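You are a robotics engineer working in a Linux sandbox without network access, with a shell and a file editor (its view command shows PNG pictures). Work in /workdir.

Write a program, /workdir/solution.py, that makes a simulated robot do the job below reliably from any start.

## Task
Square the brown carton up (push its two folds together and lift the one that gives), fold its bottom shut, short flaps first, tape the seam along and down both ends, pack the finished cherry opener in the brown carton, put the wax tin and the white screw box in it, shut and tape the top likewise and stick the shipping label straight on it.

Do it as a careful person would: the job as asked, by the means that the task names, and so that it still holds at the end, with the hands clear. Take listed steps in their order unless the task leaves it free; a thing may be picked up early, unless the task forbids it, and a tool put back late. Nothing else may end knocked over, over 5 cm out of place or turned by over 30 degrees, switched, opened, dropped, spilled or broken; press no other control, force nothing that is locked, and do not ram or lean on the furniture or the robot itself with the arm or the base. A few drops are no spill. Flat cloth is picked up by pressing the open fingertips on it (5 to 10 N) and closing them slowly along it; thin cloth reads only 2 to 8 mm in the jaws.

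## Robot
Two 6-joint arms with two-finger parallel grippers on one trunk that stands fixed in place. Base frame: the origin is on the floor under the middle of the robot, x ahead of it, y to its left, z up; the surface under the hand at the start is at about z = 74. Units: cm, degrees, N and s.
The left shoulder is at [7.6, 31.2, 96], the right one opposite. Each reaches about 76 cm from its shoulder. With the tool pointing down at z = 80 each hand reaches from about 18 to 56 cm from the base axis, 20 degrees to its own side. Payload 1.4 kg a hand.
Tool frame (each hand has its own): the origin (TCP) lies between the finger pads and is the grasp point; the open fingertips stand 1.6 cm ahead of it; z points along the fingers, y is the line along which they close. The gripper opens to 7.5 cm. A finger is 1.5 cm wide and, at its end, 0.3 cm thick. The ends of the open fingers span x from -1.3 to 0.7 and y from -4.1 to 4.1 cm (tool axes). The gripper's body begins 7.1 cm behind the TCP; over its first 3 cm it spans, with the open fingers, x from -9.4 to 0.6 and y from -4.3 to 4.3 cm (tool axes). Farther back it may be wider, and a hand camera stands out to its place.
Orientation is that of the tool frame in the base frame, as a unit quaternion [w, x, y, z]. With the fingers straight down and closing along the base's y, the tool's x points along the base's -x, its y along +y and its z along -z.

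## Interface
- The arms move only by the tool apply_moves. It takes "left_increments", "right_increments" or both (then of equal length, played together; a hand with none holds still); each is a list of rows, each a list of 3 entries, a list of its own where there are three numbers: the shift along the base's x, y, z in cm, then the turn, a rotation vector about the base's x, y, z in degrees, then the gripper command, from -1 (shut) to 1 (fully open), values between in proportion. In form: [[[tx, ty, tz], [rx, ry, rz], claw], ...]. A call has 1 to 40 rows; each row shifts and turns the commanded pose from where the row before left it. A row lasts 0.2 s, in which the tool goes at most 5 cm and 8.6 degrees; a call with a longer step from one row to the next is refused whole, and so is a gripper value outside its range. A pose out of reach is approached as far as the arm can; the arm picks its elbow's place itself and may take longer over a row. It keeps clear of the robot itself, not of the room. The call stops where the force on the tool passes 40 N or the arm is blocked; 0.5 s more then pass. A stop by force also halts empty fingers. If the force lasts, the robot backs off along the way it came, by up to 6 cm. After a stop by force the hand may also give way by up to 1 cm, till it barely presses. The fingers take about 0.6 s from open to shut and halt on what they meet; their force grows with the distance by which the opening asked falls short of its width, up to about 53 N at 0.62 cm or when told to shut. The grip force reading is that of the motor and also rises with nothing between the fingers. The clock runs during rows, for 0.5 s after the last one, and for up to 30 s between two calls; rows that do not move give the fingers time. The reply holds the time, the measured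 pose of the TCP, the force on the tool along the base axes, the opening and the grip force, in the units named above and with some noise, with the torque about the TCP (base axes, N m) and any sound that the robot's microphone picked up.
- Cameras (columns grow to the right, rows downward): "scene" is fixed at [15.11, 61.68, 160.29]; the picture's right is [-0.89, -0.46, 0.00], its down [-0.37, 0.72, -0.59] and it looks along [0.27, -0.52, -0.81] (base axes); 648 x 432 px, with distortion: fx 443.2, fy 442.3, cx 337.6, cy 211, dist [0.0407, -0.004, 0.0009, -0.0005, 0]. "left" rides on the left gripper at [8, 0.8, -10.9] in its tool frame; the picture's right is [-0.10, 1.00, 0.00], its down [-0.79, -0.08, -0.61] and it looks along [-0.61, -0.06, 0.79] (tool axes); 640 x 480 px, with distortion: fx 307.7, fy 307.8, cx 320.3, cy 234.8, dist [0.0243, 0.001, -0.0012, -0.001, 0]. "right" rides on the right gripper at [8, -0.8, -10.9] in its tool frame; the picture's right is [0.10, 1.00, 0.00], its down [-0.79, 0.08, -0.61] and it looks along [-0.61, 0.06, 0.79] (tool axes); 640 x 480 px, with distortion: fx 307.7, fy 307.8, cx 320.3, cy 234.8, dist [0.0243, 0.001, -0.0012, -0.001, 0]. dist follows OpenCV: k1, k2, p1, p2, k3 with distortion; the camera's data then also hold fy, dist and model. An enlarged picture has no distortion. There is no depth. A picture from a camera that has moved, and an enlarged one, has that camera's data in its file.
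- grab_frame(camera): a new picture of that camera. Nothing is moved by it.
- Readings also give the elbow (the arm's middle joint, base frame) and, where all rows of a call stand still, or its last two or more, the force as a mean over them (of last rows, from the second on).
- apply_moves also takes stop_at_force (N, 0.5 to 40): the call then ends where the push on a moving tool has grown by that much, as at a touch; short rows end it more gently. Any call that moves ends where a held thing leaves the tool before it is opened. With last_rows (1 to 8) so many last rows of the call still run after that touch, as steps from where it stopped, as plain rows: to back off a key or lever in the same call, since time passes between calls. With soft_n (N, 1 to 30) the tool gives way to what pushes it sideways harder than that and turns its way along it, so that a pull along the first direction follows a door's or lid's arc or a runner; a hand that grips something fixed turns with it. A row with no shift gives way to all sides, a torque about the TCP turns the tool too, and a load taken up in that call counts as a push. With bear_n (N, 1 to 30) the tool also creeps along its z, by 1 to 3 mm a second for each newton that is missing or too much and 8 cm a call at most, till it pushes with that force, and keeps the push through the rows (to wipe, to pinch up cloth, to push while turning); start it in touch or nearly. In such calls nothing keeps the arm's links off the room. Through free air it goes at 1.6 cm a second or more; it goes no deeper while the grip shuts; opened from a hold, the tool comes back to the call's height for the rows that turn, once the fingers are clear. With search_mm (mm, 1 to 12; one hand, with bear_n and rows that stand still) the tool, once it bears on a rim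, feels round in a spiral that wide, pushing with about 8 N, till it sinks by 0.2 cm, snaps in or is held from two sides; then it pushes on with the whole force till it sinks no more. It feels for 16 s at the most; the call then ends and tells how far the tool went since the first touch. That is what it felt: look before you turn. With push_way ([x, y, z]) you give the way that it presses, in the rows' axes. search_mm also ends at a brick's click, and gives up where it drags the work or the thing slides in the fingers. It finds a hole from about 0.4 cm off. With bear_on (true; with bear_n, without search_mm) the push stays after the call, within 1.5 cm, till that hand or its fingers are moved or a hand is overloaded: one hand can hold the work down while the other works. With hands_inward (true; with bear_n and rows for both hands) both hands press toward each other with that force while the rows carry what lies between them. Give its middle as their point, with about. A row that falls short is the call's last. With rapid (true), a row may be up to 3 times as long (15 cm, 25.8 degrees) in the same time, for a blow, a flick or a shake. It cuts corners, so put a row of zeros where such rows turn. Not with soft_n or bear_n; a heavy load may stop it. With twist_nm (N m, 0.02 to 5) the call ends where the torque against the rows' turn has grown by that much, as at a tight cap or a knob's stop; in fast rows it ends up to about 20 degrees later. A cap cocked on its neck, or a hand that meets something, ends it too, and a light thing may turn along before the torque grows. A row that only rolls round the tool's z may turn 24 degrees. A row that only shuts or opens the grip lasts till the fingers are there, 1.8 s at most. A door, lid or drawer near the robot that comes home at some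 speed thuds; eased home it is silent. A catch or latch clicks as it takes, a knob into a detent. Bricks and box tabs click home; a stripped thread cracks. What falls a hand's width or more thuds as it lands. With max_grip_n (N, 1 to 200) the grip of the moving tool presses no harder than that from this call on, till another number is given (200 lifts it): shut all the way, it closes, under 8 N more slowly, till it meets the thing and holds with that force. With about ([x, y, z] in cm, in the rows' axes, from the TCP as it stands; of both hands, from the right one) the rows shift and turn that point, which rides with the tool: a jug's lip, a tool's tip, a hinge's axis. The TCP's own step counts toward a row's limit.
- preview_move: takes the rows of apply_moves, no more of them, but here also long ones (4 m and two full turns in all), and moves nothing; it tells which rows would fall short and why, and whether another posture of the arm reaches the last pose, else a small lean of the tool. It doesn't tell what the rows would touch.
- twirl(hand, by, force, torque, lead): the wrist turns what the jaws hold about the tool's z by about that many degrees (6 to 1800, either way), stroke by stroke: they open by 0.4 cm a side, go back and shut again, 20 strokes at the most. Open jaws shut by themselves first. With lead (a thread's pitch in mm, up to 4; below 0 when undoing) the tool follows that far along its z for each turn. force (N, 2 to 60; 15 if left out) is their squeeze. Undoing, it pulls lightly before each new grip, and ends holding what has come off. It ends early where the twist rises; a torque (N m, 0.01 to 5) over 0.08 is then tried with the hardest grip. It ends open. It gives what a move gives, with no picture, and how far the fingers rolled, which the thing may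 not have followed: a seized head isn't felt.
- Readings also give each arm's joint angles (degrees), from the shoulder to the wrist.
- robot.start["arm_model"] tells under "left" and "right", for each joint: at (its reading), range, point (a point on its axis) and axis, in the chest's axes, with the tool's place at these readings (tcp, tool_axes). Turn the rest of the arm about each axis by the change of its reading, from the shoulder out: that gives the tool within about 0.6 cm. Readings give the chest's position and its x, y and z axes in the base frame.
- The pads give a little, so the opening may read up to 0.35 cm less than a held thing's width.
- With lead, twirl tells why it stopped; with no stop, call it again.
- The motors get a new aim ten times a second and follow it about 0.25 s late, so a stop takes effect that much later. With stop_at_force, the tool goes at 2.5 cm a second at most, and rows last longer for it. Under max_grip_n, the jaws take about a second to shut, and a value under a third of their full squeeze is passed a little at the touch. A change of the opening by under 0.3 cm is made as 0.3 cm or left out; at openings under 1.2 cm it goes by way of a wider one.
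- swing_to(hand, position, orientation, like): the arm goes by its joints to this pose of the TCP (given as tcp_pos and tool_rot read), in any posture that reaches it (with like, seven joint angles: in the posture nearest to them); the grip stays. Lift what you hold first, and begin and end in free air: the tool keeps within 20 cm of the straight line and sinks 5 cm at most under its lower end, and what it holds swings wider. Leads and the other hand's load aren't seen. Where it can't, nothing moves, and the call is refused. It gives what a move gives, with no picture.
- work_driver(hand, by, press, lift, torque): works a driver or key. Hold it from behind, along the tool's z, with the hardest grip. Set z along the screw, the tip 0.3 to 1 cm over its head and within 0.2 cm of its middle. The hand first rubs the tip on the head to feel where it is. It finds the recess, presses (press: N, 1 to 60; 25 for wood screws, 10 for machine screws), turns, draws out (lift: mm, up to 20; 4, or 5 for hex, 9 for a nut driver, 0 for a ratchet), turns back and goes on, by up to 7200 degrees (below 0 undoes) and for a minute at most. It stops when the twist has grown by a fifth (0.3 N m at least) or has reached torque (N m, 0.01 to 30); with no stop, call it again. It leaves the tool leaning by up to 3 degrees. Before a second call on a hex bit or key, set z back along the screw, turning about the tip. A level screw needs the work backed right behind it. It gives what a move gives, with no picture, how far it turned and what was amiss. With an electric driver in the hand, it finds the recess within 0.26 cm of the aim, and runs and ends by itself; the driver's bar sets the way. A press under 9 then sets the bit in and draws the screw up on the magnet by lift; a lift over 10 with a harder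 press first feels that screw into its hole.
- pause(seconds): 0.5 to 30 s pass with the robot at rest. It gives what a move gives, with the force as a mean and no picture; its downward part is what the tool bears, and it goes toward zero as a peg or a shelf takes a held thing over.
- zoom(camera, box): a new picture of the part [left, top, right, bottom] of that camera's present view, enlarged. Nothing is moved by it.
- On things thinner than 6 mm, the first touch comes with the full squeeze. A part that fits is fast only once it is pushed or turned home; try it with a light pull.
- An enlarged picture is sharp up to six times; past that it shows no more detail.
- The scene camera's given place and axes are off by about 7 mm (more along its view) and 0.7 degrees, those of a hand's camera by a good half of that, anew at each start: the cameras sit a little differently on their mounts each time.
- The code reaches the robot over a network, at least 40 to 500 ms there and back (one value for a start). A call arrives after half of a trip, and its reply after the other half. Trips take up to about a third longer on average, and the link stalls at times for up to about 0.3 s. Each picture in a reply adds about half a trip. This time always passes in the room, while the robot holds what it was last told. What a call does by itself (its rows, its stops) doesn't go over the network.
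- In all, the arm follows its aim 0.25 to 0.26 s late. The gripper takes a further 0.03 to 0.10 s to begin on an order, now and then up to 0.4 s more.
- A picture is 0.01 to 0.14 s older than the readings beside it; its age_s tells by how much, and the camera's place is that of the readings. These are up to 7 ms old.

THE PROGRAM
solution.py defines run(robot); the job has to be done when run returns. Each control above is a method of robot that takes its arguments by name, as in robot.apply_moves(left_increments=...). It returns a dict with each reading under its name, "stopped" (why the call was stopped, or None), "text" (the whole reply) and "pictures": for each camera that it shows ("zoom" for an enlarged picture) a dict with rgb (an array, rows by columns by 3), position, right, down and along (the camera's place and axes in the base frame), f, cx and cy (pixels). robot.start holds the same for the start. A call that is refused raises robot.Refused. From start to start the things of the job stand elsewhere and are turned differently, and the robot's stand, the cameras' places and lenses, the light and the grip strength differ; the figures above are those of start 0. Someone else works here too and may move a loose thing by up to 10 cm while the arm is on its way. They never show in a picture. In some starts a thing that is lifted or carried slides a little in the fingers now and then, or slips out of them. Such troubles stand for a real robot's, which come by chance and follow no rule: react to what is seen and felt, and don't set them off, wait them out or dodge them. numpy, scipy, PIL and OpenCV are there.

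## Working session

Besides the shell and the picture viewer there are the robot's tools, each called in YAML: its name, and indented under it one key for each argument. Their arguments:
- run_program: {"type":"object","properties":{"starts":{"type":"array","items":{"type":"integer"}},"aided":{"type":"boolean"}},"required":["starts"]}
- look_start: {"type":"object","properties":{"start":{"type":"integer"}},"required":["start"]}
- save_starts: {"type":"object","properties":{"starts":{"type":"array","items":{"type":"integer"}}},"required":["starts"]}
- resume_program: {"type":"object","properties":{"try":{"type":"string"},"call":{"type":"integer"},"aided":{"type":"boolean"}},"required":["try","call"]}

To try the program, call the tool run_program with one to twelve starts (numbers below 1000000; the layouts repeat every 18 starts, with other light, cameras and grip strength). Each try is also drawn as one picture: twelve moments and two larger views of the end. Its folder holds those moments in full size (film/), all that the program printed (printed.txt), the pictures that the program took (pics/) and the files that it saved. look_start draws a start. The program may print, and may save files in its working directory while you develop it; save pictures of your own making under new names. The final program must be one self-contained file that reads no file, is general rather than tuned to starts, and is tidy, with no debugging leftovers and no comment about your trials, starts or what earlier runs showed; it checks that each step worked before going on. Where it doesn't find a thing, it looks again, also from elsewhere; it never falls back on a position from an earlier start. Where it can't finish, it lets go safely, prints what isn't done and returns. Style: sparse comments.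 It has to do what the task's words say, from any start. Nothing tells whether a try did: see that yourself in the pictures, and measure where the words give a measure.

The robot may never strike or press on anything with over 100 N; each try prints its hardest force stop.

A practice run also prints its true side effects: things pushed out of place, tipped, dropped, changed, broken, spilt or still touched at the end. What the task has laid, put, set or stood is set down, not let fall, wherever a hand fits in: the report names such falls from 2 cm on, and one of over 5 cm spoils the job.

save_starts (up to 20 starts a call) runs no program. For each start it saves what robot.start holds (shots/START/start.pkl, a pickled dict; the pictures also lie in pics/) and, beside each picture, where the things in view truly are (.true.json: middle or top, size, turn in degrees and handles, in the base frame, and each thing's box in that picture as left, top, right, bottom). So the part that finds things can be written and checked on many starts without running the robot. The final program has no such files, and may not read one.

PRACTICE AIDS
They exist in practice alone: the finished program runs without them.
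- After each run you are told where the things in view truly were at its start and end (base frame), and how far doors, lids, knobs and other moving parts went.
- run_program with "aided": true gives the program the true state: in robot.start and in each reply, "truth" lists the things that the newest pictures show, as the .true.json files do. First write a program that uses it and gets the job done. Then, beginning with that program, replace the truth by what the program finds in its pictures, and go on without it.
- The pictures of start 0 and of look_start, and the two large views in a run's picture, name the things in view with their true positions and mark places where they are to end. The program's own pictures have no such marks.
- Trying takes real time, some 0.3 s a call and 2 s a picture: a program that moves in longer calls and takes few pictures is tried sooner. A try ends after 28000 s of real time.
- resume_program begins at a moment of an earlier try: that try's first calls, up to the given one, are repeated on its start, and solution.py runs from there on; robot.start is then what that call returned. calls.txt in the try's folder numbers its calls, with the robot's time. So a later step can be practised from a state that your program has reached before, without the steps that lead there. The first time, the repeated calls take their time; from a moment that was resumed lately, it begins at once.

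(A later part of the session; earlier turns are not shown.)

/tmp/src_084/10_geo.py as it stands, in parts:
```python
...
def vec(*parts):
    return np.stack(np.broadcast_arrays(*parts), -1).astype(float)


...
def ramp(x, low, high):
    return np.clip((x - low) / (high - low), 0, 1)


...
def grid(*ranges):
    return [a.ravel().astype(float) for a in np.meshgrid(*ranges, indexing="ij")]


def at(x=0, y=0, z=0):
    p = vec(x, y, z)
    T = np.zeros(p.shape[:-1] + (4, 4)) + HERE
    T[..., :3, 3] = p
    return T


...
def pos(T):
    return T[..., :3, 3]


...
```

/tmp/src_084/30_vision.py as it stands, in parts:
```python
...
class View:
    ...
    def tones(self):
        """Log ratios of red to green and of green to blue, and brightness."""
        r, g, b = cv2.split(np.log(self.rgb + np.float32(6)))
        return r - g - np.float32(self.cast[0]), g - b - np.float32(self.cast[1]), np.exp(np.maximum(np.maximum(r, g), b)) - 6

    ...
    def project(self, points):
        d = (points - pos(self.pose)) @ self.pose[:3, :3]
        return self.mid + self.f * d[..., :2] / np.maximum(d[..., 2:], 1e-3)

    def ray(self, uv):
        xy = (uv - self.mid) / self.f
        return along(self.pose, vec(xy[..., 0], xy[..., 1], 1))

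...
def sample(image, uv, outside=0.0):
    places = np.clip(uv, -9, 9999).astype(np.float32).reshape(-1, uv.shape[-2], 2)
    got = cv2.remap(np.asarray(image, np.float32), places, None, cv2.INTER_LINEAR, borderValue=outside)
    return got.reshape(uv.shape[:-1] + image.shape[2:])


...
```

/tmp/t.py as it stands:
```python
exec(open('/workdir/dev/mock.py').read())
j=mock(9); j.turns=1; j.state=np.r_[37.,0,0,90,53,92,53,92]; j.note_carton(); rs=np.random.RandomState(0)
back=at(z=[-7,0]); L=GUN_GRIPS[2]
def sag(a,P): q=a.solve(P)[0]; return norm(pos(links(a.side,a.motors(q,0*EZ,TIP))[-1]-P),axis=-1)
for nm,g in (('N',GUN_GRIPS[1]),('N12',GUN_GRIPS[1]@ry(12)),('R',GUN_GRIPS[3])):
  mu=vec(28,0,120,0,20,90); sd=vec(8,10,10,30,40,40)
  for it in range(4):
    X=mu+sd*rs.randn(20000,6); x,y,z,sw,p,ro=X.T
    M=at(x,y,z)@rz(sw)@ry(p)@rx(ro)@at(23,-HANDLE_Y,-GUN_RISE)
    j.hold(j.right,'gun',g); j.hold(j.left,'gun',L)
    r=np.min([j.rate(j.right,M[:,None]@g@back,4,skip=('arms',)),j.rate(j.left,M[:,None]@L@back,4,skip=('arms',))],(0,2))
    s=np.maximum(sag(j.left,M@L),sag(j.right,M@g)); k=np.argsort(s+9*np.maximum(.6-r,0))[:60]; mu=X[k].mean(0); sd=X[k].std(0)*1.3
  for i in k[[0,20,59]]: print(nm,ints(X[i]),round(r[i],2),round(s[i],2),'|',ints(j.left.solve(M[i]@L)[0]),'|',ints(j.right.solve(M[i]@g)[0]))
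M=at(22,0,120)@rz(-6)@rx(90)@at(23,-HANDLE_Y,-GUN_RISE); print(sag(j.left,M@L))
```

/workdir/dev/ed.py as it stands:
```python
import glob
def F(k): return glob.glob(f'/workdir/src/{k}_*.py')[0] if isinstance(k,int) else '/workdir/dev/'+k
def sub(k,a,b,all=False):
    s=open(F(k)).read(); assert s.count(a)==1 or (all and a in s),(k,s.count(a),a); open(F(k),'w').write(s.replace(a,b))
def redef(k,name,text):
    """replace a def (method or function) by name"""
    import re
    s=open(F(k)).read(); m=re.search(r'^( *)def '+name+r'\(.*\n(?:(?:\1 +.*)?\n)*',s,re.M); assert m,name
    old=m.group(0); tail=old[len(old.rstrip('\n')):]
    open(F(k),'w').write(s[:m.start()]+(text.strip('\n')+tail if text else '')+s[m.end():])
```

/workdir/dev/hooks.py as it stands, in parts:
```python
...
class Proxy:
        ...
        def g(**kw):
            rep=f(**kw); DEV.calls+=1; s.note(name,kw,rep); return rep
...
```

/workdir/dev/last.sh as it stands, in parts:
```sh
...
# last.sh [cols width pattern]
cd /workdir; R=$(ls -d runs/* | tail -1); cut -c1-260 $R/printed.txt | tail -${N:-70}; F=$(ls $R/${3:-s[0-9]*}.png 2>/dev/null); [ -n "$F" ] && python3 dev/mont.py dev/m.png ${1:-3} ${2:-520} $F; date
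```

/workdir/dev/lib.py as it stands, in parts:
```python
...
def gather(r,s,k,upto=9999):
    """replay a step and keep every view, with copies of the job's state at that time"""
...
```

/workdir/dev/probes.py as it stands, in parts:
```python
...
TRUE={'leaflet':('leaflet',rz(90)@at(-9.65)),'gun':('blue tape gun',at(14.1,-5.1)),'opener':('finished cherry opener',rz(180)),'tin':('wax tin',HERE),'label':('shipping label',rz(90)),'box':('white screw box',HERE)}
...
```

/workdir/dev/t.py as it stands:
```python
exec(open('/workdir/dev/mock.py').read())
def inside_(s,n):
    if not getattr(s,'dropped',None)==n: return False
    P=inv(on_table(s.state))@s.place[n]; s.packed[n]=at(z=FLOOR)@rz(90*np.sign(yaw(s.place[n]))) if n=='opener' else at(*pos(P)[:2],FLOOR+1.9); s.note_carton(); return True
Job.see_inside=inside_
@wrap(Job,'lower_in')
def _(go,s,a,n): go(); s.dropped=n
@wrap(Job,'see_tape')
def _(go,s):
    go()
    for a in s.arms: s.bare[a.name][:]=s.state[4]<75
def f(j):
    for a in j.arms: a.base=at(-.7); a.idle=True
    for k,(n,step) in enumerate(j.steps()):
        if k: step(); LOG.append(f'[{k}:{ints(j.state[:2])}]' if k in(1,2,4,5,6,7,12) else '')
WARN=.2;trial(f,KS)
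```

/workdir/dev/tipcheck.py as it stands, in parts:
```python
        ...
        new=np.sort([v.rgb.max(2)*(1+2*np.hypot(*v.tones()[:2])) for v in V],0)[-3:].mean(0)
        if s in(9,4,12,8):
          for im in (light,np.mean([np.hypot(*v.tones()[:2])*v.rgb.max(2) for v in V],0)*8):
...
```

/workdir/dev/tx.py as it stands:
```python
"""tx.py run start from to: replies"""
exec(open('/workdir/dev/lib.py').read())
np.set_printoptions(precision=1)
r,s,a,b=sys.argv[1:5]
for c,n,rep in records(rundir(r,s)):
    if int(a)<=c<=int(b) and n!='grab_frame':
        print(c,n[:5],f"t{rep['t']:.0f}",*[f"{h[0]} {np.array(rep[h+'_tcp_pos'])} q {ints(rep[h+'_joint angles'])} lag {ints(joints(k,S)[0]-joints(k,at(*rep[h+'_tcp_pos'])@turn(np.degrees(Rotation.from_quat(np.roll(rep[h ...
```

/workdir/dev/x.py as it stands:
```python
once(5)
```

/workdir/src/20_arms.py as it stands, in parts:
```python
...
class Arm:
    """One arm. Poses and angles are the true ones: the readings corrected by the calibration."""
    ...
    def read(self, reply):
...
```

```bash
cd /workdir && cat > /tmp/e.py <<'EOF'
exec(open('/workdir/dev/ed.py').read())
redef(50,'find_fingertips','''
    def find_fingertips(self, arm, views):
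        """Set the camera's colour cast by the grey gripper, and its place by the two open fingertips."""
        arm.cast += np.median([[tone[420:, 250:390].mean() for tone in view.tones()[:2]] for view in views], 0)
        light = np.log(np.sort([view.rgb.max(2) for view in views], 0)[-3:].mean(0) + 6)
        wedge = cv2.fillConvexPoly(np.zeros((31, 31)), np.array([(14, 13), (17, 13), (21, 30), (2, 30)]), 1)
        view, tips, rays = views[0], vec(0.35, [-4, 4], 1.6), []
        view.pose = arm.camera
        for tip, side in zip(view.project(tips), (1, -1)):
            near = tip + vec(*grid(np.arange(-60, 61), np.arange(-50, 51)))
            score = sample(cv2.filter2D(light, -1, (cv2.blur(wedge, (5, 5)) - wedge)[:, ::side]), near)
            rays.append(view.ray(np.average(near, 0, ramp(score / score.max(), 0.9, 1))))
        depths = np.linalg.lstsq(vec(-rays[0], rays[1]), tips[1] - tips[0], rcond=None)[0]
        arm.camera = at(*(tips - rays * depths[:, None]).mean(0) - pos(arm.camera)) @ arm.camera
''')
EOF
python3 /tmp/e.py; sed -i 's/^        if s in(9,4,12,8):/        if 0:/; /^mont/d' dev/tipcheck.py; dev/py dev/tipcheck.py | tr '\n' ';'; cat > dev/t2.py <<'EOF'
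exec(open('/workdir/dev/lib.py').read())
for s in (9,10):
    j,V=gather(89,s,0,38)
    for a in j.arms: print(a.offset,pos(a.base),pos(a.camera))
    print(list(j.place))
EOF
dev/py dev/t2.py 2>&1 | tail; cat src/85_label.py
```

```text
0 [ 0.1 -0.4 -0.1] [ 0.4 -0.2  0. ];1 [-0.7  0.5 -0.1] [ 0.2  0.1 -0. ];2 [-0.3  0.6  0.8] [ 0.3 -0.3 -0.8];3 [ 0.6  0.3 -0.1] [ 0.4  0.1 -0.3];4 [ 0.6  0.4 -0.3] [-0.5  0.1 -0.2];5 [-0.4 -0.1 -0.4] [-0.3  0.4  0.4];6 [-0.1  0.   0.2] [-0.  -0.  -0.6];7 [ 0.1  0.4 -0.6] [ 0.5 -0.1 -0.6];8 [ 0.9  0.  -0.5] [-0.1 -0.  -0.5];9 [ 0.2  0.1 -0.3] [-0.1 -0.1 -0.3];10 [0.4 0.  0.6] [ 0.3  0.1 -0.7];11 [ 0.3  0.3 -0.2] [0.1 0.  0. ];12 [ 1.  -0.  -0.2] [-0.1  0.2 -0.1];13 [-0.2 -0.2 -0.1] [-0.  -0.3 -0.3];[-0.8  0.2 -0.4 -0.5 -1.   3.3] [-0.1  0.2 -0.2] [  8.    0.9 -11.2]
[-0.1 -0.   0.1  1.7 -2.  -0.5] [ 0.1 -0.2 -0.2] [  7.8  -0.8 -11.2]
['table', 'leaflet', 'gun', 'opener', 'tin', 'label', 'box']
[ 1.3  0.3  1.1  4.8  0.9 -0.4] [ 0.2  0.3 -0.2] [  8.2   0.9 -10.2]
[ 1.3  0.4  0.6 -0.6  1.   3. ] [-0.2 -0.4  0.3] [  8.2  -0.6 -11.7]
['table', 'leaflet', 'gun', 'opener', 'tin', 'label', 'box']


# ---------------------------------------------------------------- labelling

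PINCHED, DROOP = -4.1, 12
LABEL_SPOT = at(WIDE / 4 + 0.1, 0, BOARD / 2 - LABEL_RISE) @ rz(90)


def label_grips(aside, askew, roll, pitch=0, droop=DROOP):
    return at(PINCHED, aside, LABEL_RISE) @ ry(-droop) @ rz(askew) @ ry(90 + pitch) @ rz(roll) @ BY_TIP


class Labelling(Packing):
    """The right hand pinches the label where it stands out of its feeder and lays it on; the left presses it down."""

    def label_ways(self, grips):
        """For each grip and slope, the way that sets the free edge on the carton and lowers the pinched end; and the slopes' costs."""
        slopes = np.arange(24, 70, 6)[:, None]
        now = slopes + (10 - slopes) * vec(0, 0, 0, 0.5, 1)
        bent = at(5.7, 0, LABEL_RISE + vec(5, 1.5, 0, 0, 0)) @ ry(now) @ at(PINCHED - 5.7) @ ry(slopes - now) @ at(-PINCHED, 0, -LABEL_RISE)
        return self.mouth @ LABEL_SPOT @ bent @ grips[..., None, None, :, :], slopes[:, 0] / 60

    def take_label(self, arm):
        place = self.find("label", arm)
        self.room["feeder"] = placed(place, [FEEDER])
        pinch = grid((-2, 0, 2), np.arange(-80, 41, 10), (-90, 90))
        laying, cost = self.label_ways(label_grips(*pinch))
        merit = (merit_of(self.rate(arm, laying[:, :, ::4], 1, skip=("arms",), width=0, touch=("carton",)).min(2)) - cost).max(1)
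        pitch = np.arange(5, 46, 5)[:, None]
        ways = place @ at([-4, 0]) @ label_grips(*pinch, pitch, 0).reshape(-1, 1, 4, 4)
        cost = np.abs(pinch[0]) / 10 + np.abs(pinch[1]) / 100 + (pitch / 45) ** 2 - merit
        k = self.choose(arm, ways, cost.ravel(), width=3, skip=("label", "arms"), touch=("feeder",), room=1.5)
        self.travel(arm, ways[k, 0], 3)
        self.settle(arm)
        self.move(arm.way(ways[k, 1]), step=0.7)
        self.grasp(arm, "label")
        self.hold(arm, "label", label_grips(*pinch)[k % len(merit)])
        self.move(arm.way(at(*along(place, vec([-1.5, -3], 0, [4, 11])).T) @ arm.goal), step=0.7)

    def presser_poses(self, ys, ups):
        return self.mouth @ at(LABEL_SPOT[0, 3], ys, ups) @ lean(self.left, 90, 30)

    def press_label(self, y):
        self.move(self.left.way(self.presser_poses(y, [2.5, 0.5, 0.3]), np.outer([0, 1, 8], -EZ)), step=0.8)

    def lay_label(self, arm):
        ways, cost = self.label_ways(inv(arm.load.pose))
        k = self.choose(arm, ways, cost, skip=("arms",), touch=("carton",), room=1)
        self.travel(arm, ways[k, 0])
        self.settle(arm)
        self.see_load(arm, [self.look(self.left, corners(placed(arm.pose @ arm.load.pose, [LABEL])), (22, 30), vec(0, 0.5, 1), 20)])
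        way = self.label_ways(inv(arm.load.pose))[0][k]
        self.travel(self.left, self.presser_poses(8, 4), 4)
        self.move(arm.way(way[:2], point=apply(arm.load.pose, vec(5.7, 0, LABEL_RISE))), step=1)
        self.settle(*self.arms, within=0.2)
        arm.load = None
        self.move(arm.way(way[2:]), step=0.5)
        self.press_label(4.2)
        self.grip(arm, 1.5)
        back = -unit(arm.goal[:3, 2] * (1, 1, 0) + EY)
        self.move(arm.way(at(*vec(5 * back, 8 * back + 4 * EZ)) @ arm.goal), step=0.7)
        self.shift(self.left, 3 * EZ)

    def see_label(self):
        """Whether the label lies straight on the carton's top."""
        spot = self.mouth @ LABEL_SPOT
        view = self.look(self.right, corners(placed(spot, [LABEL])), (22, 32), skip=("carton",))
        x, match = fit([view], lambda x: {white: placed(spot @ at(*x[:2]) @ rz(x[2]), [LABEL])}, (0, 0, 0), (2, 2, 10), (40, 24, 12, 6, 4))
        return match > 0.5 and abs(x[2]) < 10

    def stick_label(self):
        self.see_carton()
        if "label" in self.room or not (self.right.load or self.see_label()):
            self.take_label(self.right)
        if self.right.load:
            self.lay_label(self.right)
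        self.travel(self.left, self.presser_poses(4.2, 3.3), 4)
        for y in np.linspace(4.2, -4.6, 5):
            self.press_label(y)
            self.shift(self.left, 2.5 * EZ)
        self.rest(self.left)
        if not self.see_label():
            raise Trouble("the label is not straight on the carton")
```

```bash
cd /workdir && grep -H -i -E "left the tool|slipped" runs/*/printed.txt | cut -c1-230 | awk -F: '{c[$1]++; if(c[$1]<=2)print}' | sed -E 's/the commanded pose.*one//; s/printed.txt//' | tail -30
```

```text
runs/032_start9/:#132 t253 L[37.8 16.2 92. ] e[0. 0. 0.] r0.0 F[1. -0. 1.] o7.5 R[39.4 -25.7 123. ] e[0. 0. 0.] r0.0 F[0. 1. 2.] o0.0 stopped in row 10 (right hand): the held thing left the tool; the commanded pose is n
runs/032_start9/:stopped in row 10 (right hand): the held thing left the tool; 
runs/053_start9/:    raise (Slipped if "left the tool" in why else Trouble)(why)
runs/062_start14/:#141 stopped in row 4 (right hand): the held thing left the tool; the comma send<travel<look<see_carton
runs/062_start14/:#141 !! stopped in row 4 (right hand): the held thing left the tool;  travel<look<see_carton<crease
runs/083_start0/:#385 stopped in row 5 (left hand): the held thing left the tool; the comman send<travel<lower_in<pack
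runs/083_start0/:#385 !! stopped in row 5 (left hand): the held thing left the tool;  travel<lower_in<pack
runs/083_start1/:#415 stopped in row 8 (left hand): the held thing left the tool; the comman send<move<put<take_up
runs/083_start1/:#415 !! stopped in row 8 (left hand): the held thing left the tool;  move<put<take_up<pack
runs/084_start5/:#252 stopped in row 19 (right hand): the held thing left the tool; the comm send<travel<put<bring_gun
runs/084_start5/:#252 !! stopped in row 19 (right hand): the held thing left the tool;  travel<put<bring_gun<tape_seam
```

```bash
cd /workdir && dev/py dev/tx.py 83 0 378 386 l | cut -c1-150; dev/py dev/tx.py 83 1 412 416 l | cut -c1-150;  dev/py dev/tx.py 84 5 250 253 r | cut -c1-150; grep -h -E "!!|load" runs/076_*/printed.txt runs/077_*/printed.txt | cut -c1-200 | head; ls -d runs/07[67]*; grep -h -B3 -A3 "#132" runs/032_start9/printed.txt | cut -c1-200; grep -h " load " runs/089_*/printed.txt runs/084_*/printed.txt| awk '{print}' | python3 -c "
import sys,re
for l in sys.stdin:
    a,b=[[float(x) for x in g.split()] for g in re.findall(r'\[([^\]]*)\]',l)[:2]]
    if max(map(abs,b))>5: print(l.strip()[:80])"
```

```text
378 apply t808 l [68.8 18.4 74.7] q 12 72 0 52 14 100 14 lag 0 0 0 0 0 0 F 7 -1 -1 o7.5 g0 |  
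379 apply t809 l [68.6 18.4 74.4] q 12 73 0 52 14 99 14 lag 0 0 0 0 0 0 F 6 -1 -3 o7.47 g0 |  
380 apply t812 l [68.6 18.6 74.2] q 12 73 0 52 13 99 14 lag 0 0 0 1 0 0 F -8 0 2 o4.85 g16 |  
381 apply t814 l [68.2 18.6 77.4] q 12 69 0 52 18 99 14 lag 0 -1 -1 0 0 0 F 1 -1 0 o4.85 g16 |  
382 apply t816 l [68.2 18.6 77.3] q 12 69 0 52 18 99 14 lag 0 -1 -1 0 0 0 F 0 -1 -2 o4.85 g16 |  
384 apply t819 l [68.3 18.6 77.4] q 12 69 0 52 18 99 14 lag 0 -1 0 0 0 0 F 1 0 0 o4.85 g16 |  
385 apply t821 l [61.9 10.2 91.5] q 17 52 0 51 40 81 -5 lag -25 -22 10 17 -25 25 F -3 2 -1 o2.14 g0 | stopped in row 5 (left hand): the held thing lef
386 apply t822 l [61.9 10.2 91.5] q 17 52 0 51 39 81 -5 lag 0 0 0 0 0 0 F 2 -1 0 o4.14 g0 |  
412 apply t912 l [49.1 34.  79.5] q -11 45 0 85 49 90 81 lag 0 0 0 0 0 0 F 0 0 -2 o6.48 g10 |  
413 apply t914 l [43.1 33.8 80.2] q -12 33 0 104 42 91 80 lag 1 0 0 -1 0 1 F -3 -2 0 o6.48 g10 |  
414 apply t915 l [43.3 34.1 80.2] q -13 33 0 105 41 90 79 lag 0 0 0 0 0 0 F 2 0 -1 o6.48 g10 |  
415 apply t918 l [43.5 34.1 76.5] q -13 38 0 107 34 90 79 lag 0 1 0 -1 0 0 F 0 0 0 o5.55 g12 | stopped in row 8 (left hand): the held thing left the t
416 apply t919 l [43.5 34.3 76.6] q -13 38 0 107 33 90 79 lag 0 0 0 0 0 0 F 3 -1 0 o5.55 g12 |  
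250 apply t567 r [ 19.8   7.3 124.2] q 45 -6 0 105 -14 29 80 lag 0 -1 -1 -4 0 -1 F 0 0 -4 o2.18 g59 |  
251 apply t569 r [ 19.8   7.3 124.2] q 45 -6 0 105 -14 29 80 lag 0 -1 -1 -4 0 -1 F -1 0 -4 o2.18 g58 |  
252 apply t574 r [ 39.9 -35.3  81.3] q -6 29 0 107 38 90 -18 lag 0 0 0 0 0 -1 F 2 1 -1 o0.0 g40 | stopped in row 19 (right hand): the held thing left 
253 apply t575 r [ 39.9 -35.2  81.3] q -6 29 0 107 38 90 -18 lag 0 0 0 0 0 0 F 1 0 0 o2.0 g0 |  
#327 !! a pose was out of reach travel<look<see_carton<pack
#327 !! a pose was out of reach travel<look<see_carton<pack
runs/076_start14
runs/077_start14
      felt [-5.6 -5.6  3.3] 
    -> 131 a C[30.3, -1.0, 88.4] y-87.0 t90 lw=88 lb=92 rb=96 fb=0 bb=0 lt=1 ft=0 bt=1 
      [[39.9, -21.4, 115.4], 52.0, 95, [99.4, 131.4], [[39.1, -20.6, 124.8]]] []
#132 t253 L[37.8 16.2 92. ] e[0. 0. 0.] r0.0 F[1. -0. 1.] o7.5 R[39.4 -25.7 123. ] e[0. 0. 0.] r0.0 F[0. 1. 2.] o0.0 stopped in row 10 (right hand): the held thing left the tool; the commanded pose is
      roller [ 43.3 -19.5 105.1] tilt -8.7 axis [-0.96, -0.06, -0.26] M [0.0, 0.06, -0.03]
      felt [0. 0. 0.] 
    -> 133 a C[30.2, -0.8, 88.4] y-88.0 t90 lw=88 lb=92 rb=96 fb=0 bb=0 lt=1 ft=0 bt=1 
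#208 load r [-0. -0. -1.] [-0.4 -5.1 0.4] m0.46 roller [0.6 -18.8 4.4] e [0.1 0.
```

```bash
cd /workdir
dev/py dev/t.py 10 | cut -c1-200; python3 dev/build.py x.py
```

```text
10 [1:36 -16] [2:37 -4]  [4:37 -4] [5:34 -2] [6:40 -4] [7:37 -4] [12:42 0] | 1343s cpu49
2056 lines
```

run_program:
  starts: [50,51,52,71,37,10]
  aided: true

```text
start 50: the program ran to its end; ended at 1424 s after 679 calls; force stops 0; side effects: none; picture: runs/090_start50/film.png
truly, at the start (base frame, cm): brown carton middle [35.8, 0.5, 74.2], turned -96.0 degrees; finished cherry opener middle [40.0, 30.8, 76.0], turned 174.0 degrees; brown carton inside top [30.3, 1.1, 82.6], turned -96.0 degrees; wax tin middle [60.0, 28.8, 75.1], turned -141.0 degrees; white screw box middle [63.5, 18.6, 75.0], turned 111.0 degrees; shipping label middle [63.3, -39.1, 81.5], turned -77.0 degrees; brown carton back wall middle [34.0, -15.9, 75.1], turned to 178.0 degrees (shut 90.0, open 0.0); brown carton back bottom flap middle [23.8, -14.8, 75.1], turned to 0.0 degrees (shut 90.0, open 0.0); brown carton back top flap middle [44.1, -17.0, 75.1], turned to 0.0 degrees (shut 90.0, open 0.0); brown carton left wall middle [36.5, 7.2, 74.9], turned to 2.0 degrees (shut 90.0, open 0.0); brown carton left bottom flap middle [26.7, 8.3, 74.9], turned to 0.0 degrees (shut 90.0, open 0.0); brown carton front bottom flap middle [25.6, 1.6, 74.2], turned to 0.0 degrees (shut 90.0, open 0.0); brown carton front top flap middle [46.0, -0.6, 74.2], turned to 0.0 degrees (shut 90.0, open 0.0); brown carton left top flap middle [46.3, 6.1, 74.9], turned to 0.0 degrees (shut 90.0, open 0.0); blue tape gun middle [40.4, -42.6, 76.9], turned 10.0 degrees; leaflet middle [70.1, -8.3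, 87.3], turned -90.0 degrees
truly, at the end (base frame, cm): brown carton middle [50.1, 2.6, 80.2], turned -93.0 degrees; shipping label middle [45.8, 2.9, 86.5], turned -2.0 degrees; brown carton left top flap middle [42.3, 13.9, 85.3], turned to 98.3 degrees (shut 90.0, open 0.0); brown carton right top flap middle [41.1, -8.1, 85.3], turned to 97.9 degrees (shut 90.0, open 0.0); brown carton left wall middle [42.4, 18.1, 80.2], turned to 89.2 degrees (shut 90.0, open 0.0); wax rag middle [53.5, 59.3, 90.1], its own corners [[42.7, 69.8, 90.1], [42.8, 49.1, 90.1], [63.7, 49.1, 90.1], [63.6, 69.9, 90.1]], 100% lying open; brown carton right wall middle [40.9, -12.3, 80.2], turned to 89.2 degrees (shut 90.0, open 0.0); blue tape gun middle [40.6, -42.2, 76.9], turned 10.0 degrees; brown carton back top flap middle [37.4, 3.0, 86.3], turned to 90.2 degrees (shut 90.0, open 0.0); brown carton front top flap middle [45.9, 2.8, 86.3], turned to 90.7 degrees (shut 90.0, open 0.0)
truly, parts that move: brown carton back wall turns from 90 (shut) to 0 (open) degrees: 178 at the start, 47.3 to 178 on the way, 90.8 at the end; brown carton back bottom flap turns from 90 (shut) to 0 (open) degrees: 0 at the start, 0 to 90.7 on the way, 90 at the end; brown carton back top flap turns from 90 (shut) to 0 (open) degrees: 0 at the start, 0 to 90.5 on the way, 90.2 at the end; brown carton left wall turns from 90 (shut) to 0 (open) degrees: 2 at the start, 2 to 132.7 on the way, 89.2 at the end; brown carton left bottom flap turns from 90 (shut) to 0 (open) degrees: 0 at the start, 0 to 163.5 on the way, 89.7 at the end; brown carton front bottom flap turns from 90 (shut) to 0 (open) degrees: 0 at the start, 0 to 90.7 on the way, 90 at the end; brown carton front top flap turns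 from 90 (shut) to 0 (open) degrees: 0 at the start, -1.3 to 90.7 on the way, 90.7 at the end; brown carton left top flap turns from 90 (shut) to 0 (open) degrees: 0 at the start, 0 to 161.7 on the way, 98.3 at the end

start 51: the program ran to its end; ended at 1534 s after 704 calls; force stops 0; side effects: none; picture: runs/090_start51/film.png
truly, at the start (base frame, cm): brown carton middle [42.2, 10.0, 74.2], turned -89.0 degrees; finished cherry opener middle [44.9, 41.8, 76.0], turned 179.0 degrees; brown carton inside top [36.7, 9.9, 82.6], turned -89.0 degrees; wax tin middle [69.3, 33.3, 75.1], turned 88.0 degrees; white screw box middle [73.8, 41.4, 75.0], turned -51.0 degrees; shipping label middle [69.2, -32.8, 81.5], turned -74.0 degrees; brown carton back bottom flap middle [32.2, -6.6, 75.1], turned to 0.0 degrees (shut 90.0, open 0.0); brown carton front bottom flap middle [31.9, 9.8, 74.2], turned to 0.0 degrees (shut 90.0, open 0.0); brown carton back wall middle [42.4, -6.5, 75.1], turned to 178.0 degrees (shut 90.0, open 0.0); brown carton left bottom flap middle [32.3, 16.6, 74.9], turned to 0.0 degrees (shut 90.0, open 0.0); brown carton left wall middle [42.1, 16.7, 74.9], turned to 2.0 degrees (shut 90.0, open 0.0); brown carton back top flap middle [52.7, -6.4, 75.1], turned to 0.0 degrees (shut 90.0, open 0.0); brown carton front top flap middle [52.5, 10.1, 74.2], turned to 0.0 degrees (shut 90.0, open 0.0); brown carton left top flap middle [52.0, 16.9, 74.9], turned to 0.0 degrees (shut 90.0, open 0.0); blue tape gun middle [45.4, -32.6, 76.9], turned 10.0 degrees; wax rag middle [58.5, 69.3, 90.1], its own corners [[47.7, 79.8, 90.1], [47.8, 59.1, 90.1], [68.7, 59.1, 90.1], [68.6, 79.9, 90.1]], 100% lying open
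truly, at the end (base frame, cm): brown carton middle [49.6, 3.5, 80.2], turned -91.0 degrees; shipping label middle [45.5, 3.5, 86.5], turned -1.0 degrees; brown carton left top flap middle [41.4, 14.7, 85.4], turned to 97.3 degrees (shut 90.0, open 0.0); brown carton right top flap middle [40.9, -7.4, 85.5], turned to 95.8 degrees (shut 90.0, open 0.0); brown carton left wall middle [41.5, 18.8, 80.2], turned to 89.7 degrees (shut 90.0, open 0.0); brown carton right wall middle [40.8, -11.5, 80.2], turned to 89.7 degrees (shut 90.0, open 0.0); blue tape gun middle [45.2, -33.0, 76.9], turned 10.0 degrees; brown carton back top flap middle [36.9, 3.7, 86.3], turned to 90.3 degrees (shut 90.0, open 0.0); brown carton front top flap middle [45.4, 3.6, 86.3], turned to 90.6 degrees (shut 90.0, open 0.0)
truly, parts that move: brown carton back bottom flap turns from 90 (shut) to 0 (open) degrees: 0 at the start, 0 to 90.7 on the way, 90 at the end; brown carton front bottom flap turns from 90 (shut) to 0 (open) degrees: 0 at the start, 0 to 90.7 on the way, 90 at the end; brown carton back wall turns from 90 (shut) to 0 (open) degrees: 178 at the start, 45 to 178 on the way, 90.3 at the end; brown carton left bottom flap turns from 90 (shut) to 0 (open) degrees: 0 at the start, 0 to 161.4 on the way, 89.7 at the end; brown carton left wall turns from 90 (shut) to 0 (open) degrees: 2 at the start, 2 to 135 on the way, 89.7 at the end; brown carton back top flap turns from 90 (shut) to 0 (open) degrees: 0 at the start, -0.3 to 90.6 on the way, 90.3 at the end; brown carton front top flap turns from 90 (shut) to 0 (open) degrees: 0 at the start, -2.1 to 90.7 on the way, 90.6 at the end; brown carton left top flap turns from 90 (shut) to 0 (open) degrees: 0 at the start, 0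 to 161.6 on the way, 97.3 at the end

start 52: the program ran to its end; ended at 1520 s after 743 calls; force stops 0; side effects: none; picture: runs/090_start52/film.png
truly, at the start (base frame, cm): brown carton middle [42.1, 4.2, 74.2], turned -76.0 degrees; finished cherry opener middle [37.1, 37.5, 76.0], turned -179.0 degrees; brown carton inside top [36.8, 2.9, 82.6], turned -76.0 degrees; wax tin middle [67.7, 38.3, 75.1], turned -147.0 degrees; white screw box middle [57.1, 31.0, 75.0], turned 116.0 degrees; shipping label middle [72.0, -35.8, 81.5], turned -66.0 degrees; wax rag middle [53.5, 64.3, 90.1], its own corners [[42.7, 74.8, 90.1], [42.8, 54.1, 90.1], [63.7, 54.1, 90.1], [63.6, 74.9, 90.1]], 100% lying open; brown carton front bottom flap middle [32.1, 1.7, 74.2], turned to 0.0 degrees (shut 90.0, open 0.0); brown carton back bottom flap middle [36.0, -14.3, 75.1], turned to 0.0 degrees (shut 90.0, open 0.0); brown carton left bottom flap middle [30.9, 8.4, 74.9], turned to 0.0 degrees (shut 90.0, open 0.0); brown carton back wall middle [46.0, -11.8, 75.1], turned to 178.0 degrees (shut 90.0, open 0.0); brown carton left wall middle [40.5, 10.8, 74.9], turned to 2.0 degrees (shut 90.0, open 0.0); brown carton front top flap middle [52.0, 6.6, 74.2], turned to 0.0 degrees (shut 90.0, open 0.0); brown carton back top flap middle [56.0, -9.4, 75.1], turned to 0.0 degrees (shut 90.0, open 0.0); brown carton left top flap middle [50.1, 13.1, 74.9], turned to 0.0 degrees (shut 90.0, open 0.0); blue tape gun middle [40.4, -37.6, 76.9], turned 10.0 degrees
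truly, at the end (base frame, cm): brown carton middle [50.6, 5.0, 80.2], turned -89.0 degrees; shipping label middle [46.5, 4.8, 86.5], turned 1.0 degrees; brown carton left top flap middle [42.1, 15.8, 85.6], turned to 94.7 degrees (shut 90.0, open 0.0); brown carton left wall middle [42.0, 20.0, 80.2], turned to 88.9 degrees (shut 90.0, open 0.0); blue tape gun middle [40.4, -37.8, 76.9], turned 9.0 degrees; wax rag middle [53.5, 64.3, 90.1], its own corners [[42.7, 74.8, 90.1], [42.8, 54.1, 90.1], [63.7, 54.1, 90.1], [63.6, 74.9, 90.1]], 100% lying open; brown carton back top flap middle [38.0, 4.6, 86.3], turned to 90.1 degrees (shut 90.0, open 0.0)
truly, parts that move: brown carton front bottom flap turns from 90 (shut) to 0 (open) degrees: 0 at the start, 0 to 90.6 on the way, 90 at the end; brown carton back bottom flap turns from 90 (shut) to 0 (open) degrees: 0 at the start, 0 to 90.7 on the way, 90 at the end; brown carton left bottom flap turns from 90 (shut) to 0 (open) degrees: 0 at the start, 0 to 160.1 on the way, 89.7 at the end; brown carton back wall turns from 90 (shut) to 0 (open) degrees: 178 at the start, 45.1 to 178 on the way, 91.1 at the end; brown carton left wall turns from 90 (shut) to 0 (open) degrees: 2 at the start, 2 to 134.9 on the way, 88.9 at the end; brown carton front top flap turns from 90 (shut) to 0 (open) degrees: 0 at the start, -3 to 90.2 on the way, 90.2 at the end; brown carton back top flap turns from 90 (shut) to 0 (open) degrees: 0 at the start, -0.8 to 90.6 on the way, 90.1 at the end; brown carton left top flap turns from 90 (shut) to 0 (open) degrees: 0 at the start, 0 to 157.9 on the way, 94.7 at the end

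start 71: the program ran to its end; ended at 1462 s after 664 calls; force stops 0; side effects: none; picture: runs/090_start71/film.png
truly, at the start (base frame, cm): brown carton middle [39.5, 2.2, 74.2], turned -90.0 degrees; finished cherry opener middle [39.0, 29.0, 76.0], turned 180.0 degrees; brown carton inside top [34.0, 2.2, 82.6], turned -90.0 degrees; wax tin middle [58.8, 35.8, 75.1], turned -170.0 degrees; white screw box middle [69.3, 25.4, 75.0], turned 140.0 degrees; shipping label middle [64.5, -39.0, 81.5], turned -90.0 degrees; brown carton back bottom flap middle [29.2, -14.2, 75.1], turned to 0.0 degrees (shut 90.0, open 0.0); brown carton front bottom flap middle [29.2, 2.2, 74.2], turned to 0.0 degrees (shut 90.0, open 0.0); brown carton left bottom flap middle [29.6, 9.0, 74.9], turned to 0.0 degrees (shut 90.0, open 0.0); brown carton left wall middle [39.5, 9.0, 74.9], turned to 2.0 degrees (shut 90.0, open 0.0); brown carton back wall middle [39.5, -14.2, 75.1], turned to 178.0 degrees (shut 90.0, open 0.0); brown carton left top flap middle [49.4, 9.0, 74.9], turned to 0.0 degrees (shut 90.0, open 0.0); brown carton back top flap middle [49.8, -14.2, 75.1], turned to 0.0 degrees (shut 90.0, open 0.0); brown carton front top flap middle [49.8, 2.2, 74.2], turned to 0.0 degrees (shut 90.0, open 0.0); blue tape gun middle [40.4, -42.6, 76.9], turned 10.0 degrees; wax rag middle [53.5, 59.3, 90.1], its own corners [[42.7, 69.8, 90.1], [42.8, 49.1, 90.1], [63.7, 49.1, 90.1], [63.6, 69.9, 90.1]], 100% lying open
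truly, at the end (base frame, cm): brown carton middle [49.3, 4.5, 80.2], turned -91.0 degrees; white screw box middle [69.4, 25.2, 75.0], turned 153.0 degrees; shipping label middle [45.1, 4.2, 86.5], turned -3.0 degrees; brown carton left top flap middle [41.1, 15.3, 85.5], turned to 95.6 degrees (shut 90.0, open 0.0); brown carton right top flap middle [40.6, -6.7, 85.4], turned to 96.6 degrees (shut 90.0, open 0.0); brown carton left wall middle [41.0, 19.5, 80.2], turned to 88.2 degrees (shut 90.0, open 0.0); wax rag middle [53.5, 59.3, 90.1], its own corners [[42.7, 69.8, 90.1], [42.8, 49.1, 90.1], [63.7, 49.1, 90.1], [63.6, 69.9, 90.1]], 100% lying open; brown carton right wall middle [40.7, -10.9, 80.2], turned to 88.2 degrees (shut 90.0, open 0.0); blue tape gun middle [39.4, -41.8, 76.9], turned 9.0 degrees; brown carton back top flap middle [36.6, 4.1, 86.3], turned to 90.1 degrees (shut 90.0, open 0.0); brown carton front top flap middle [45.1, 4.5, 86.3], turned to 90.4 degrees (shut 90.0, open 0.0)
truly, parts that move: brown carton back bottom flap turns from 90 (shut) to 0 (open) degrees: 0 at the start, 0 to 90.5 on the way, 90 at the end; brown carton front bottom flap turns from 90 (shut) to 0 (open) degrees: 0 at the start, 0 to 90.6 on the way, 90 at the end; brown carton left bottom flap turns from 90 (shut) to 0 (open) degrees: 0 at the start, 0 to 161.9 on the way, 89.7 at the end; brown carton left wall turns from 90 (shut) to 0 (open) degrees: 2 at the start, 2 to 133.6 on the way, 88.2 at the end; brown carton back wall turns from 90 (shut) to 0 (open) degrees: 178 at the start, 46.4 to 178 on the way, 91.8 at the end; brown carton left top flap turns from 90 (shut) to 0 (open) degrees: 0 at the start, 0 to 158.8 on the way, 95.6 at the end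; brown carton back top flap turns from 90 (shut) to 0 (open) degrees: 0 at the start, 0 to 90.5 on the way, 90.1 at the end; brown carton front top flap turns from 90 (shut) to 0 (open) degrees: 0 at the start, -2 to 90.5 on the way, 90.4 at the end

start 37: the program ran to its end; ended at 1508 s after 708 calls; force stops 0; side effects: none; picture: runs/090_start37/film.png
truly, at the start (base frame, cm): brown carton middle [29.4, 4.8, 74.2], turned -83.0 degrees; finished cherry opener middle [27.2, 32.7, 76.0], turned -180.0 degrees; brown carton inside top [24.0, 4.1, 82.6], turned -83.0 degrees; wax tin middle [47.8, 42.0, 75.1], turned -175.0 degrees; white screw box middle [49.1, 34.0, 75.0], turned 23.0 degrees; shipping label middle [54.3, -34.8, 81.5], turned -85.0 degrees; brown carton front bottom flap middle [19.2, 3.6, 74.2], turned to 0.0 degrees (shut 90.0, open 0.0); brown carton back wall middle [31.4, -11.6, 75.1], turned to 178.0 degrees (shut 90.0, open 0.0); brown carton left wall middle [28.6, 11.5, 74.9], turned to 2.0 degrees (shut 90.0, open 0.0); brown carton back bottom flap middle [21.2, -12.8, 75.1], turned to 0.0 degrees (shut 90.0, open 0.0); brown carton left bottom flap middle [18.8, 10.3, 74.9], turned to 0.0 degrees (shut 90.0, open 0.0); brown carton front top flap middle [39.6, 6.0, 74.2], turned to 0.0 degrees (shut 90.0, open 0.0); brown carton back top flap middle [41.5, -10.4, 75.1], turned to 0.0 degrees (shut 90.0, open 0.0); brown carton left top flap middle [38.4, 12.7, 74.9], turned to 0.0 degrees (shut 90.0, open 0.0); leaflet middle [56.4, 8.3, 87.3], turned -89.0 degrees; wax rag middle [43.5, 64.3, 90.1], its own corners [[32.7, 74.8, 90.1], [32.8, 54.1, 90.1], [53.7, 54.1, 90.1], [53.6, 74.9, 90.1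]], 100% lying open
truly, at the end (base frame, cm): brown carton middle [45.0, 6.2, 80.2], turned -90.0 degrees; shipping label middle [40.5, 6.2, 86.5], turned 0.0 degrees; brown carton left top flap middle [36.6, 17.2, 85.5], turned to 95.5 degrees (shut 90.0, open 0.0); brown carton left wall middle [36.6, 21.3, 80.2], turned to 89.1 degrees (shut 90.0, open 0.0); blue tape gun middle [33.5, -39.4, 76.9], turned 10.0 degrees; wax rag middle [43.5, 64.3, 90.1], its own corners [[32.7, 74.8, 90.1], [32.8, 54.1, 90.1], [53.7, 54.1, 90.1], [53.6, 74.9, 90.1]], 100% lying open; brown carton back top flap middle [32.3, 6.1, 86.3], turned to 90.2 degrees (shut 90.0, open 0.0); brown carton front top flap middle [40.8, 6.2, 86.3], turned to 90.5 degrees (shut 90.0, open 0.0); label feeder middle [56.9, -34.6, 77.7], turned -85.0 degrees
truly, parts that move: brown carton front bottom flap turns from 90 (shut) to 0 (open) degrees: 0 at the start, 0 to 90.6 on the way, 90 at the end; brown carton back wall turns from 90 (shut) to 0 (open) degrees: 178 at the start, 47.1 to 178 on the way, 90.9 at the end; brown carton left wall turns from 90 (shut) to 0 (open) degrees: 2 at the start, 2 to 132.9 on the way, 89.1 at the end; brown carton back bottom flap turns from 90 (shut) to 0 (open) degrees: 0 at the start, 0 to 90.6 on the way, 90 at the end; brown carton left bottom flap turns from 90 (shut) to 0 (open) degrees: 0 at the start, 0 to 159.3 on the way, 89.7 at the end; brown carton front top flap turns from 90 (shut) to 0 (open) degrees: 0 at the start, -2.1 to 90.6 on the way, 90.5 at the end; brown carton back top flap turns from 90 (shut) to 0 (open) degrees: 0 at the start, -0.3 to 90.5 on the way, 90.2 at the end; brown carton left top flap turns from 90 (shut) to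 0 (open) degrees: 0 at the start, 0 to 156.2 on the way, 95.5 at the end

start 10: the program ran to its end; ended at 544 s after 247 calls; force stops 0; side effects: none; picture: runs/090_start10/film.png
truly, at the start (base frame, cm): brown carton middle [35.7, -8.3, 74.2], turned -96.0 degrees; finished cherry opener middle [31.1, 21.9, 76.0], turned -179.0 degrees; brown carton inside top [30.3, -7.8, 82.6], turned -96.0 degrees; wax tin middle [50.5, 25.0, 75.1], turned 150.0 degrees; white screw box middle [62.9, 28.1, 75.0], turned 23.0 degrees; shipping label middle [65.0, -45.5, 81.5], turned -81.0 degrees; blue tape gun middle [35.4, -47.6, 76.9], turned 10.0 degrees; brown carton left wall middle [36.3, -1.6, 74.9], turned to 2.0 degrees (shut 90.0, open 0.0); brown carton left bottom flap middle [26.5, -0.6, 74.9], turned to 0.0 degrees (shut 90.0, open 0.0); brown carton left top flap middle [46.2, -2.6, 74.9], turned to 0.0 degrees (shut 90.0, open 0.0); brown carton right bottom flap middle [23.6, -30.5, 74.5], turned to -0.0 degrees (shut 90.0, open 0.0); brown carton right wall middle [33.4, -31.5, 74.5], turned to 2.0 degrees (shut 90.0, open 0.0); brown carton front bottom flap middle [25.5, -7.3, 74.2], turned to 0.0 degrees (shut 90.0, open 0.0); brown carton back bottom flap middle [23.9, -23.7, 75.1], turned to 0.0 degrees (shut 90.0, open 0.0); brown carton back wall middle [34.1, -24.7, 75.1], turned to 178.0 degrees (shut 90.0, open 0.0); brown carton front top flap middle [45.9, -9.3, 74.2], turned to 0.0 degrees (shut 90.0, open 0.0)
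truly, at the end (base frame, cm): brown carton middle [30.8, -1.8, 88.4], turned -100.0 degrees; finished cherry opener middle [31.1, 21.9, 76.0], turned -179.0 degrees; brown carton inside top [39.1, -3.2, 93.9], turned -100.0 degrees; white screw box middle [62.9, 28.1, 75.0], turned 23.0 degrees; shipping label middle [65.0, -45.5, 81.5], turned -81.0 degrees; brown carton right bottom flap middle [37.3, -14.3, 93.6], turned to 96.9 degrees (shut 90.0, open 0.0); brown carton left bottom flap middle [40.9, 7.4, 93.6], turned to 96.4 degrees (shut 90.0, open 0.0); brown carton right wall middle [36.5, -18.4, 88.4], turned to 88.4 degrees (shut 90.0, open 0.0); brown carton front bottom flap middle [34.1, -2.4, 97.0], turned to 53.3 degrees (shut 90.0, open 0.0); brown carton back bottom flap middle [44.1, -4.5, 97.0], turned to 53.4 degrees (shut 90.0, open 0.0); brown carton left wall middle [41.7, 11.5, 88.4], turned to 88.4 degrees (shut 90.0, open 0.0); brown carton right top flap middle [36.5, -18.4, 78.5], turned to 0.1 degrees (shut 90.0, open 0.0); brown carton back wall middle [47.4, -5.1, 88.4], turned to 91.6 degrees (shut 90.0, open 0.0); brown carton left top flap middle [41.7, 11.5, 78.5], turned to 0.1 degrees (shut 90.0, open 0.0); brown carton front top flap middle [30.9, -1.8, 78.1], turned to 1.5 degrees (shut 90.0, open 0.0); brown carton back top flap middle [47.2, -5.1, 78.1], turned to 2.2 degrees (shut 90.0, open 0.0)
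truly, parts that move: brown carton left wall turns from 90 (shut) to 0 (open) degrees: 2 at the start, 2 to 133.8 on the way, 88.4 at the end; brown carton left bottom flap turns from 90 (shut) to 0 (open) degrees: 0 at the start, 0 to 160.3 on the way, 96.4 at the end; brown carton left top flap turns from 90 (shut) to 0 (open) degrees: 0 at the start, 0 to 0.1 on the way, 0.1 at the end; brown carton right bottom flap turns from 90 (shut) to 0 (open) degrees: -0 at the start, -0 to 161.1 on the way, 96.9 at the end; brown carton right wall turns from 90 (shut) to 0 (open) degrees: 2 at the start, 2 to 133.8 on the way, 88.4 at the end; brown carton front bottom flap turns from 90 (shut) to 0 (open) degrees: 0 at the start, 0 to 90.5 on the way, 53.3 at the end; brown carton back bottom flap turns from 90 (shut) to 0 (open) degrees: 0 at the start, 0 to 90.6 on the way, 53.4 at the end; brown carton back wall turns from 90 (shut) to 0 (open) degrees: 178 at the start, 46.2 to 178 on the way, 91.6 at the end
```

```bash
cd /workdir; dev/dg
```

```text
--- 090_start10
1 #48 !! the folds did not give bend_walls<square_up
1 #57 see k0 [35.3 -20.3 -1.5] 2 0 0 0 0 d [1.2 -4.8 1.9] m1.00/1 | e [-0.2 0.1 -0.6] 2 0 0 0 0 tilt 0
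5 #198 locate gun False
5 #200 !! the right hand has no room to work choose<pick<bring_gun<tape_seam
5 #211 !! the right hand has no room to work choose<pick<bring_gun<tape_seam
5 #222 !! the right hand has no room to work choose<pick<bring_gun<tape_seam
5 #233 !! the right hand has no room to work choose<pick<bring_gun<tape_seam
5 #244 !! the right hand has no room to work choose<pick<bring_gun<tape_seam
--- 090_start37
11 #524 REACH send<move<press<crease
11 #524 !! a pose was out of reach move<press<crease<fold_long_flaps
12 #573 load l [-0.1 -0.1 -0.8] [0.2 -1.2 -0.2] m0.52 roller [-0.3 18.6 3.9] e [-0.2 0.2 0.1]
13 #704 label True m1.02 [3.7 -0.2 0. ] 0.0 1
13 == end #704 t1500 cpu64
--- 090_start50
13 #675 label True m1.02 [3.8 0. 0. ] 1.0 1
13 == end #675 t1416 cpu57
--- 090_start51
5 #237 load r [-0.4 0.5 -1.1] [0.8 -3.4 0.3] m0.52 roller [0.6 -19. 4.5] e [-0.1 0. -0.2]
12 #552 load r [-0.1 -0.1 0.1] [0. 0.8 0.1] m0.99 roller [-1.1 9.1 30.9] e [0.8 -1.8 -0.2]
12 #609 load r [-0.2 0.2 -0.9] [0.4 -3.1 0.6] m0.53 roller [0.3 -18.8 4.2] e [0.1 -0.1 -0.2]
13 #700 label True m1.03 [4.1 -0.1 0. ] 0.0 1
13 == end #700 t1527 cpu55
--- 090_start52
5 #196 load l [-0.7 -0.1 -0.4] [0. 0.4 -1.1] m0.47 roller [-0.5 18.5 4.5] e [-0.1 0.2 0.4]
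9 #438 REACH send<move<lower_in<pack
9 #438 !! a pose was out of reach move<lower_in<pack
11 #495 REACH send<move<press<crease
11 #495 !! a pose was out of reach move<press<crease<fold_long_flaps
11 #507 see k-1 [34.7 -0.8 -11.4] 89 36 96 2 94 d [-2.6 -1. -10.9] m0.99/10 | e [0.2 0.3 -0.5] 89 34 95 1 97 tilt 90
11 #529 REACH send<move<press<crease
11 #529 !! a pose was out of reach move<press<crease<fold_long_flaps
12 #605 load l [-0.5 -0.5 0.4] [-0.2 0.7 -0.2] m0.51 roller [0.4 18.2 3.8] e [-0.4 0.4 0.3]
13 #739 label True m1.04 [4. -0.2 0. ] 0.0 0
13 == end #739 t1513 cpu61
--- 090_start71
5 #294 see k1 [38.5 -0.3 -4.8] 89 90 90 96 90 d [1. 0. -0.4] m0.74/9 | e [0.6 -0.1 -0.1] 88 90 97 90 97 tilt 90
9 #410 stopped in row 6 (left hand): the held thing left the tool; the comman send<move<shift<pick
9 #410 !! move<shift<pick<take_up<pack
13 #660 label True m1.00 [4.1 -0.2 0. ] -2.0 0
13 == end #660 t1454 cpu60
```

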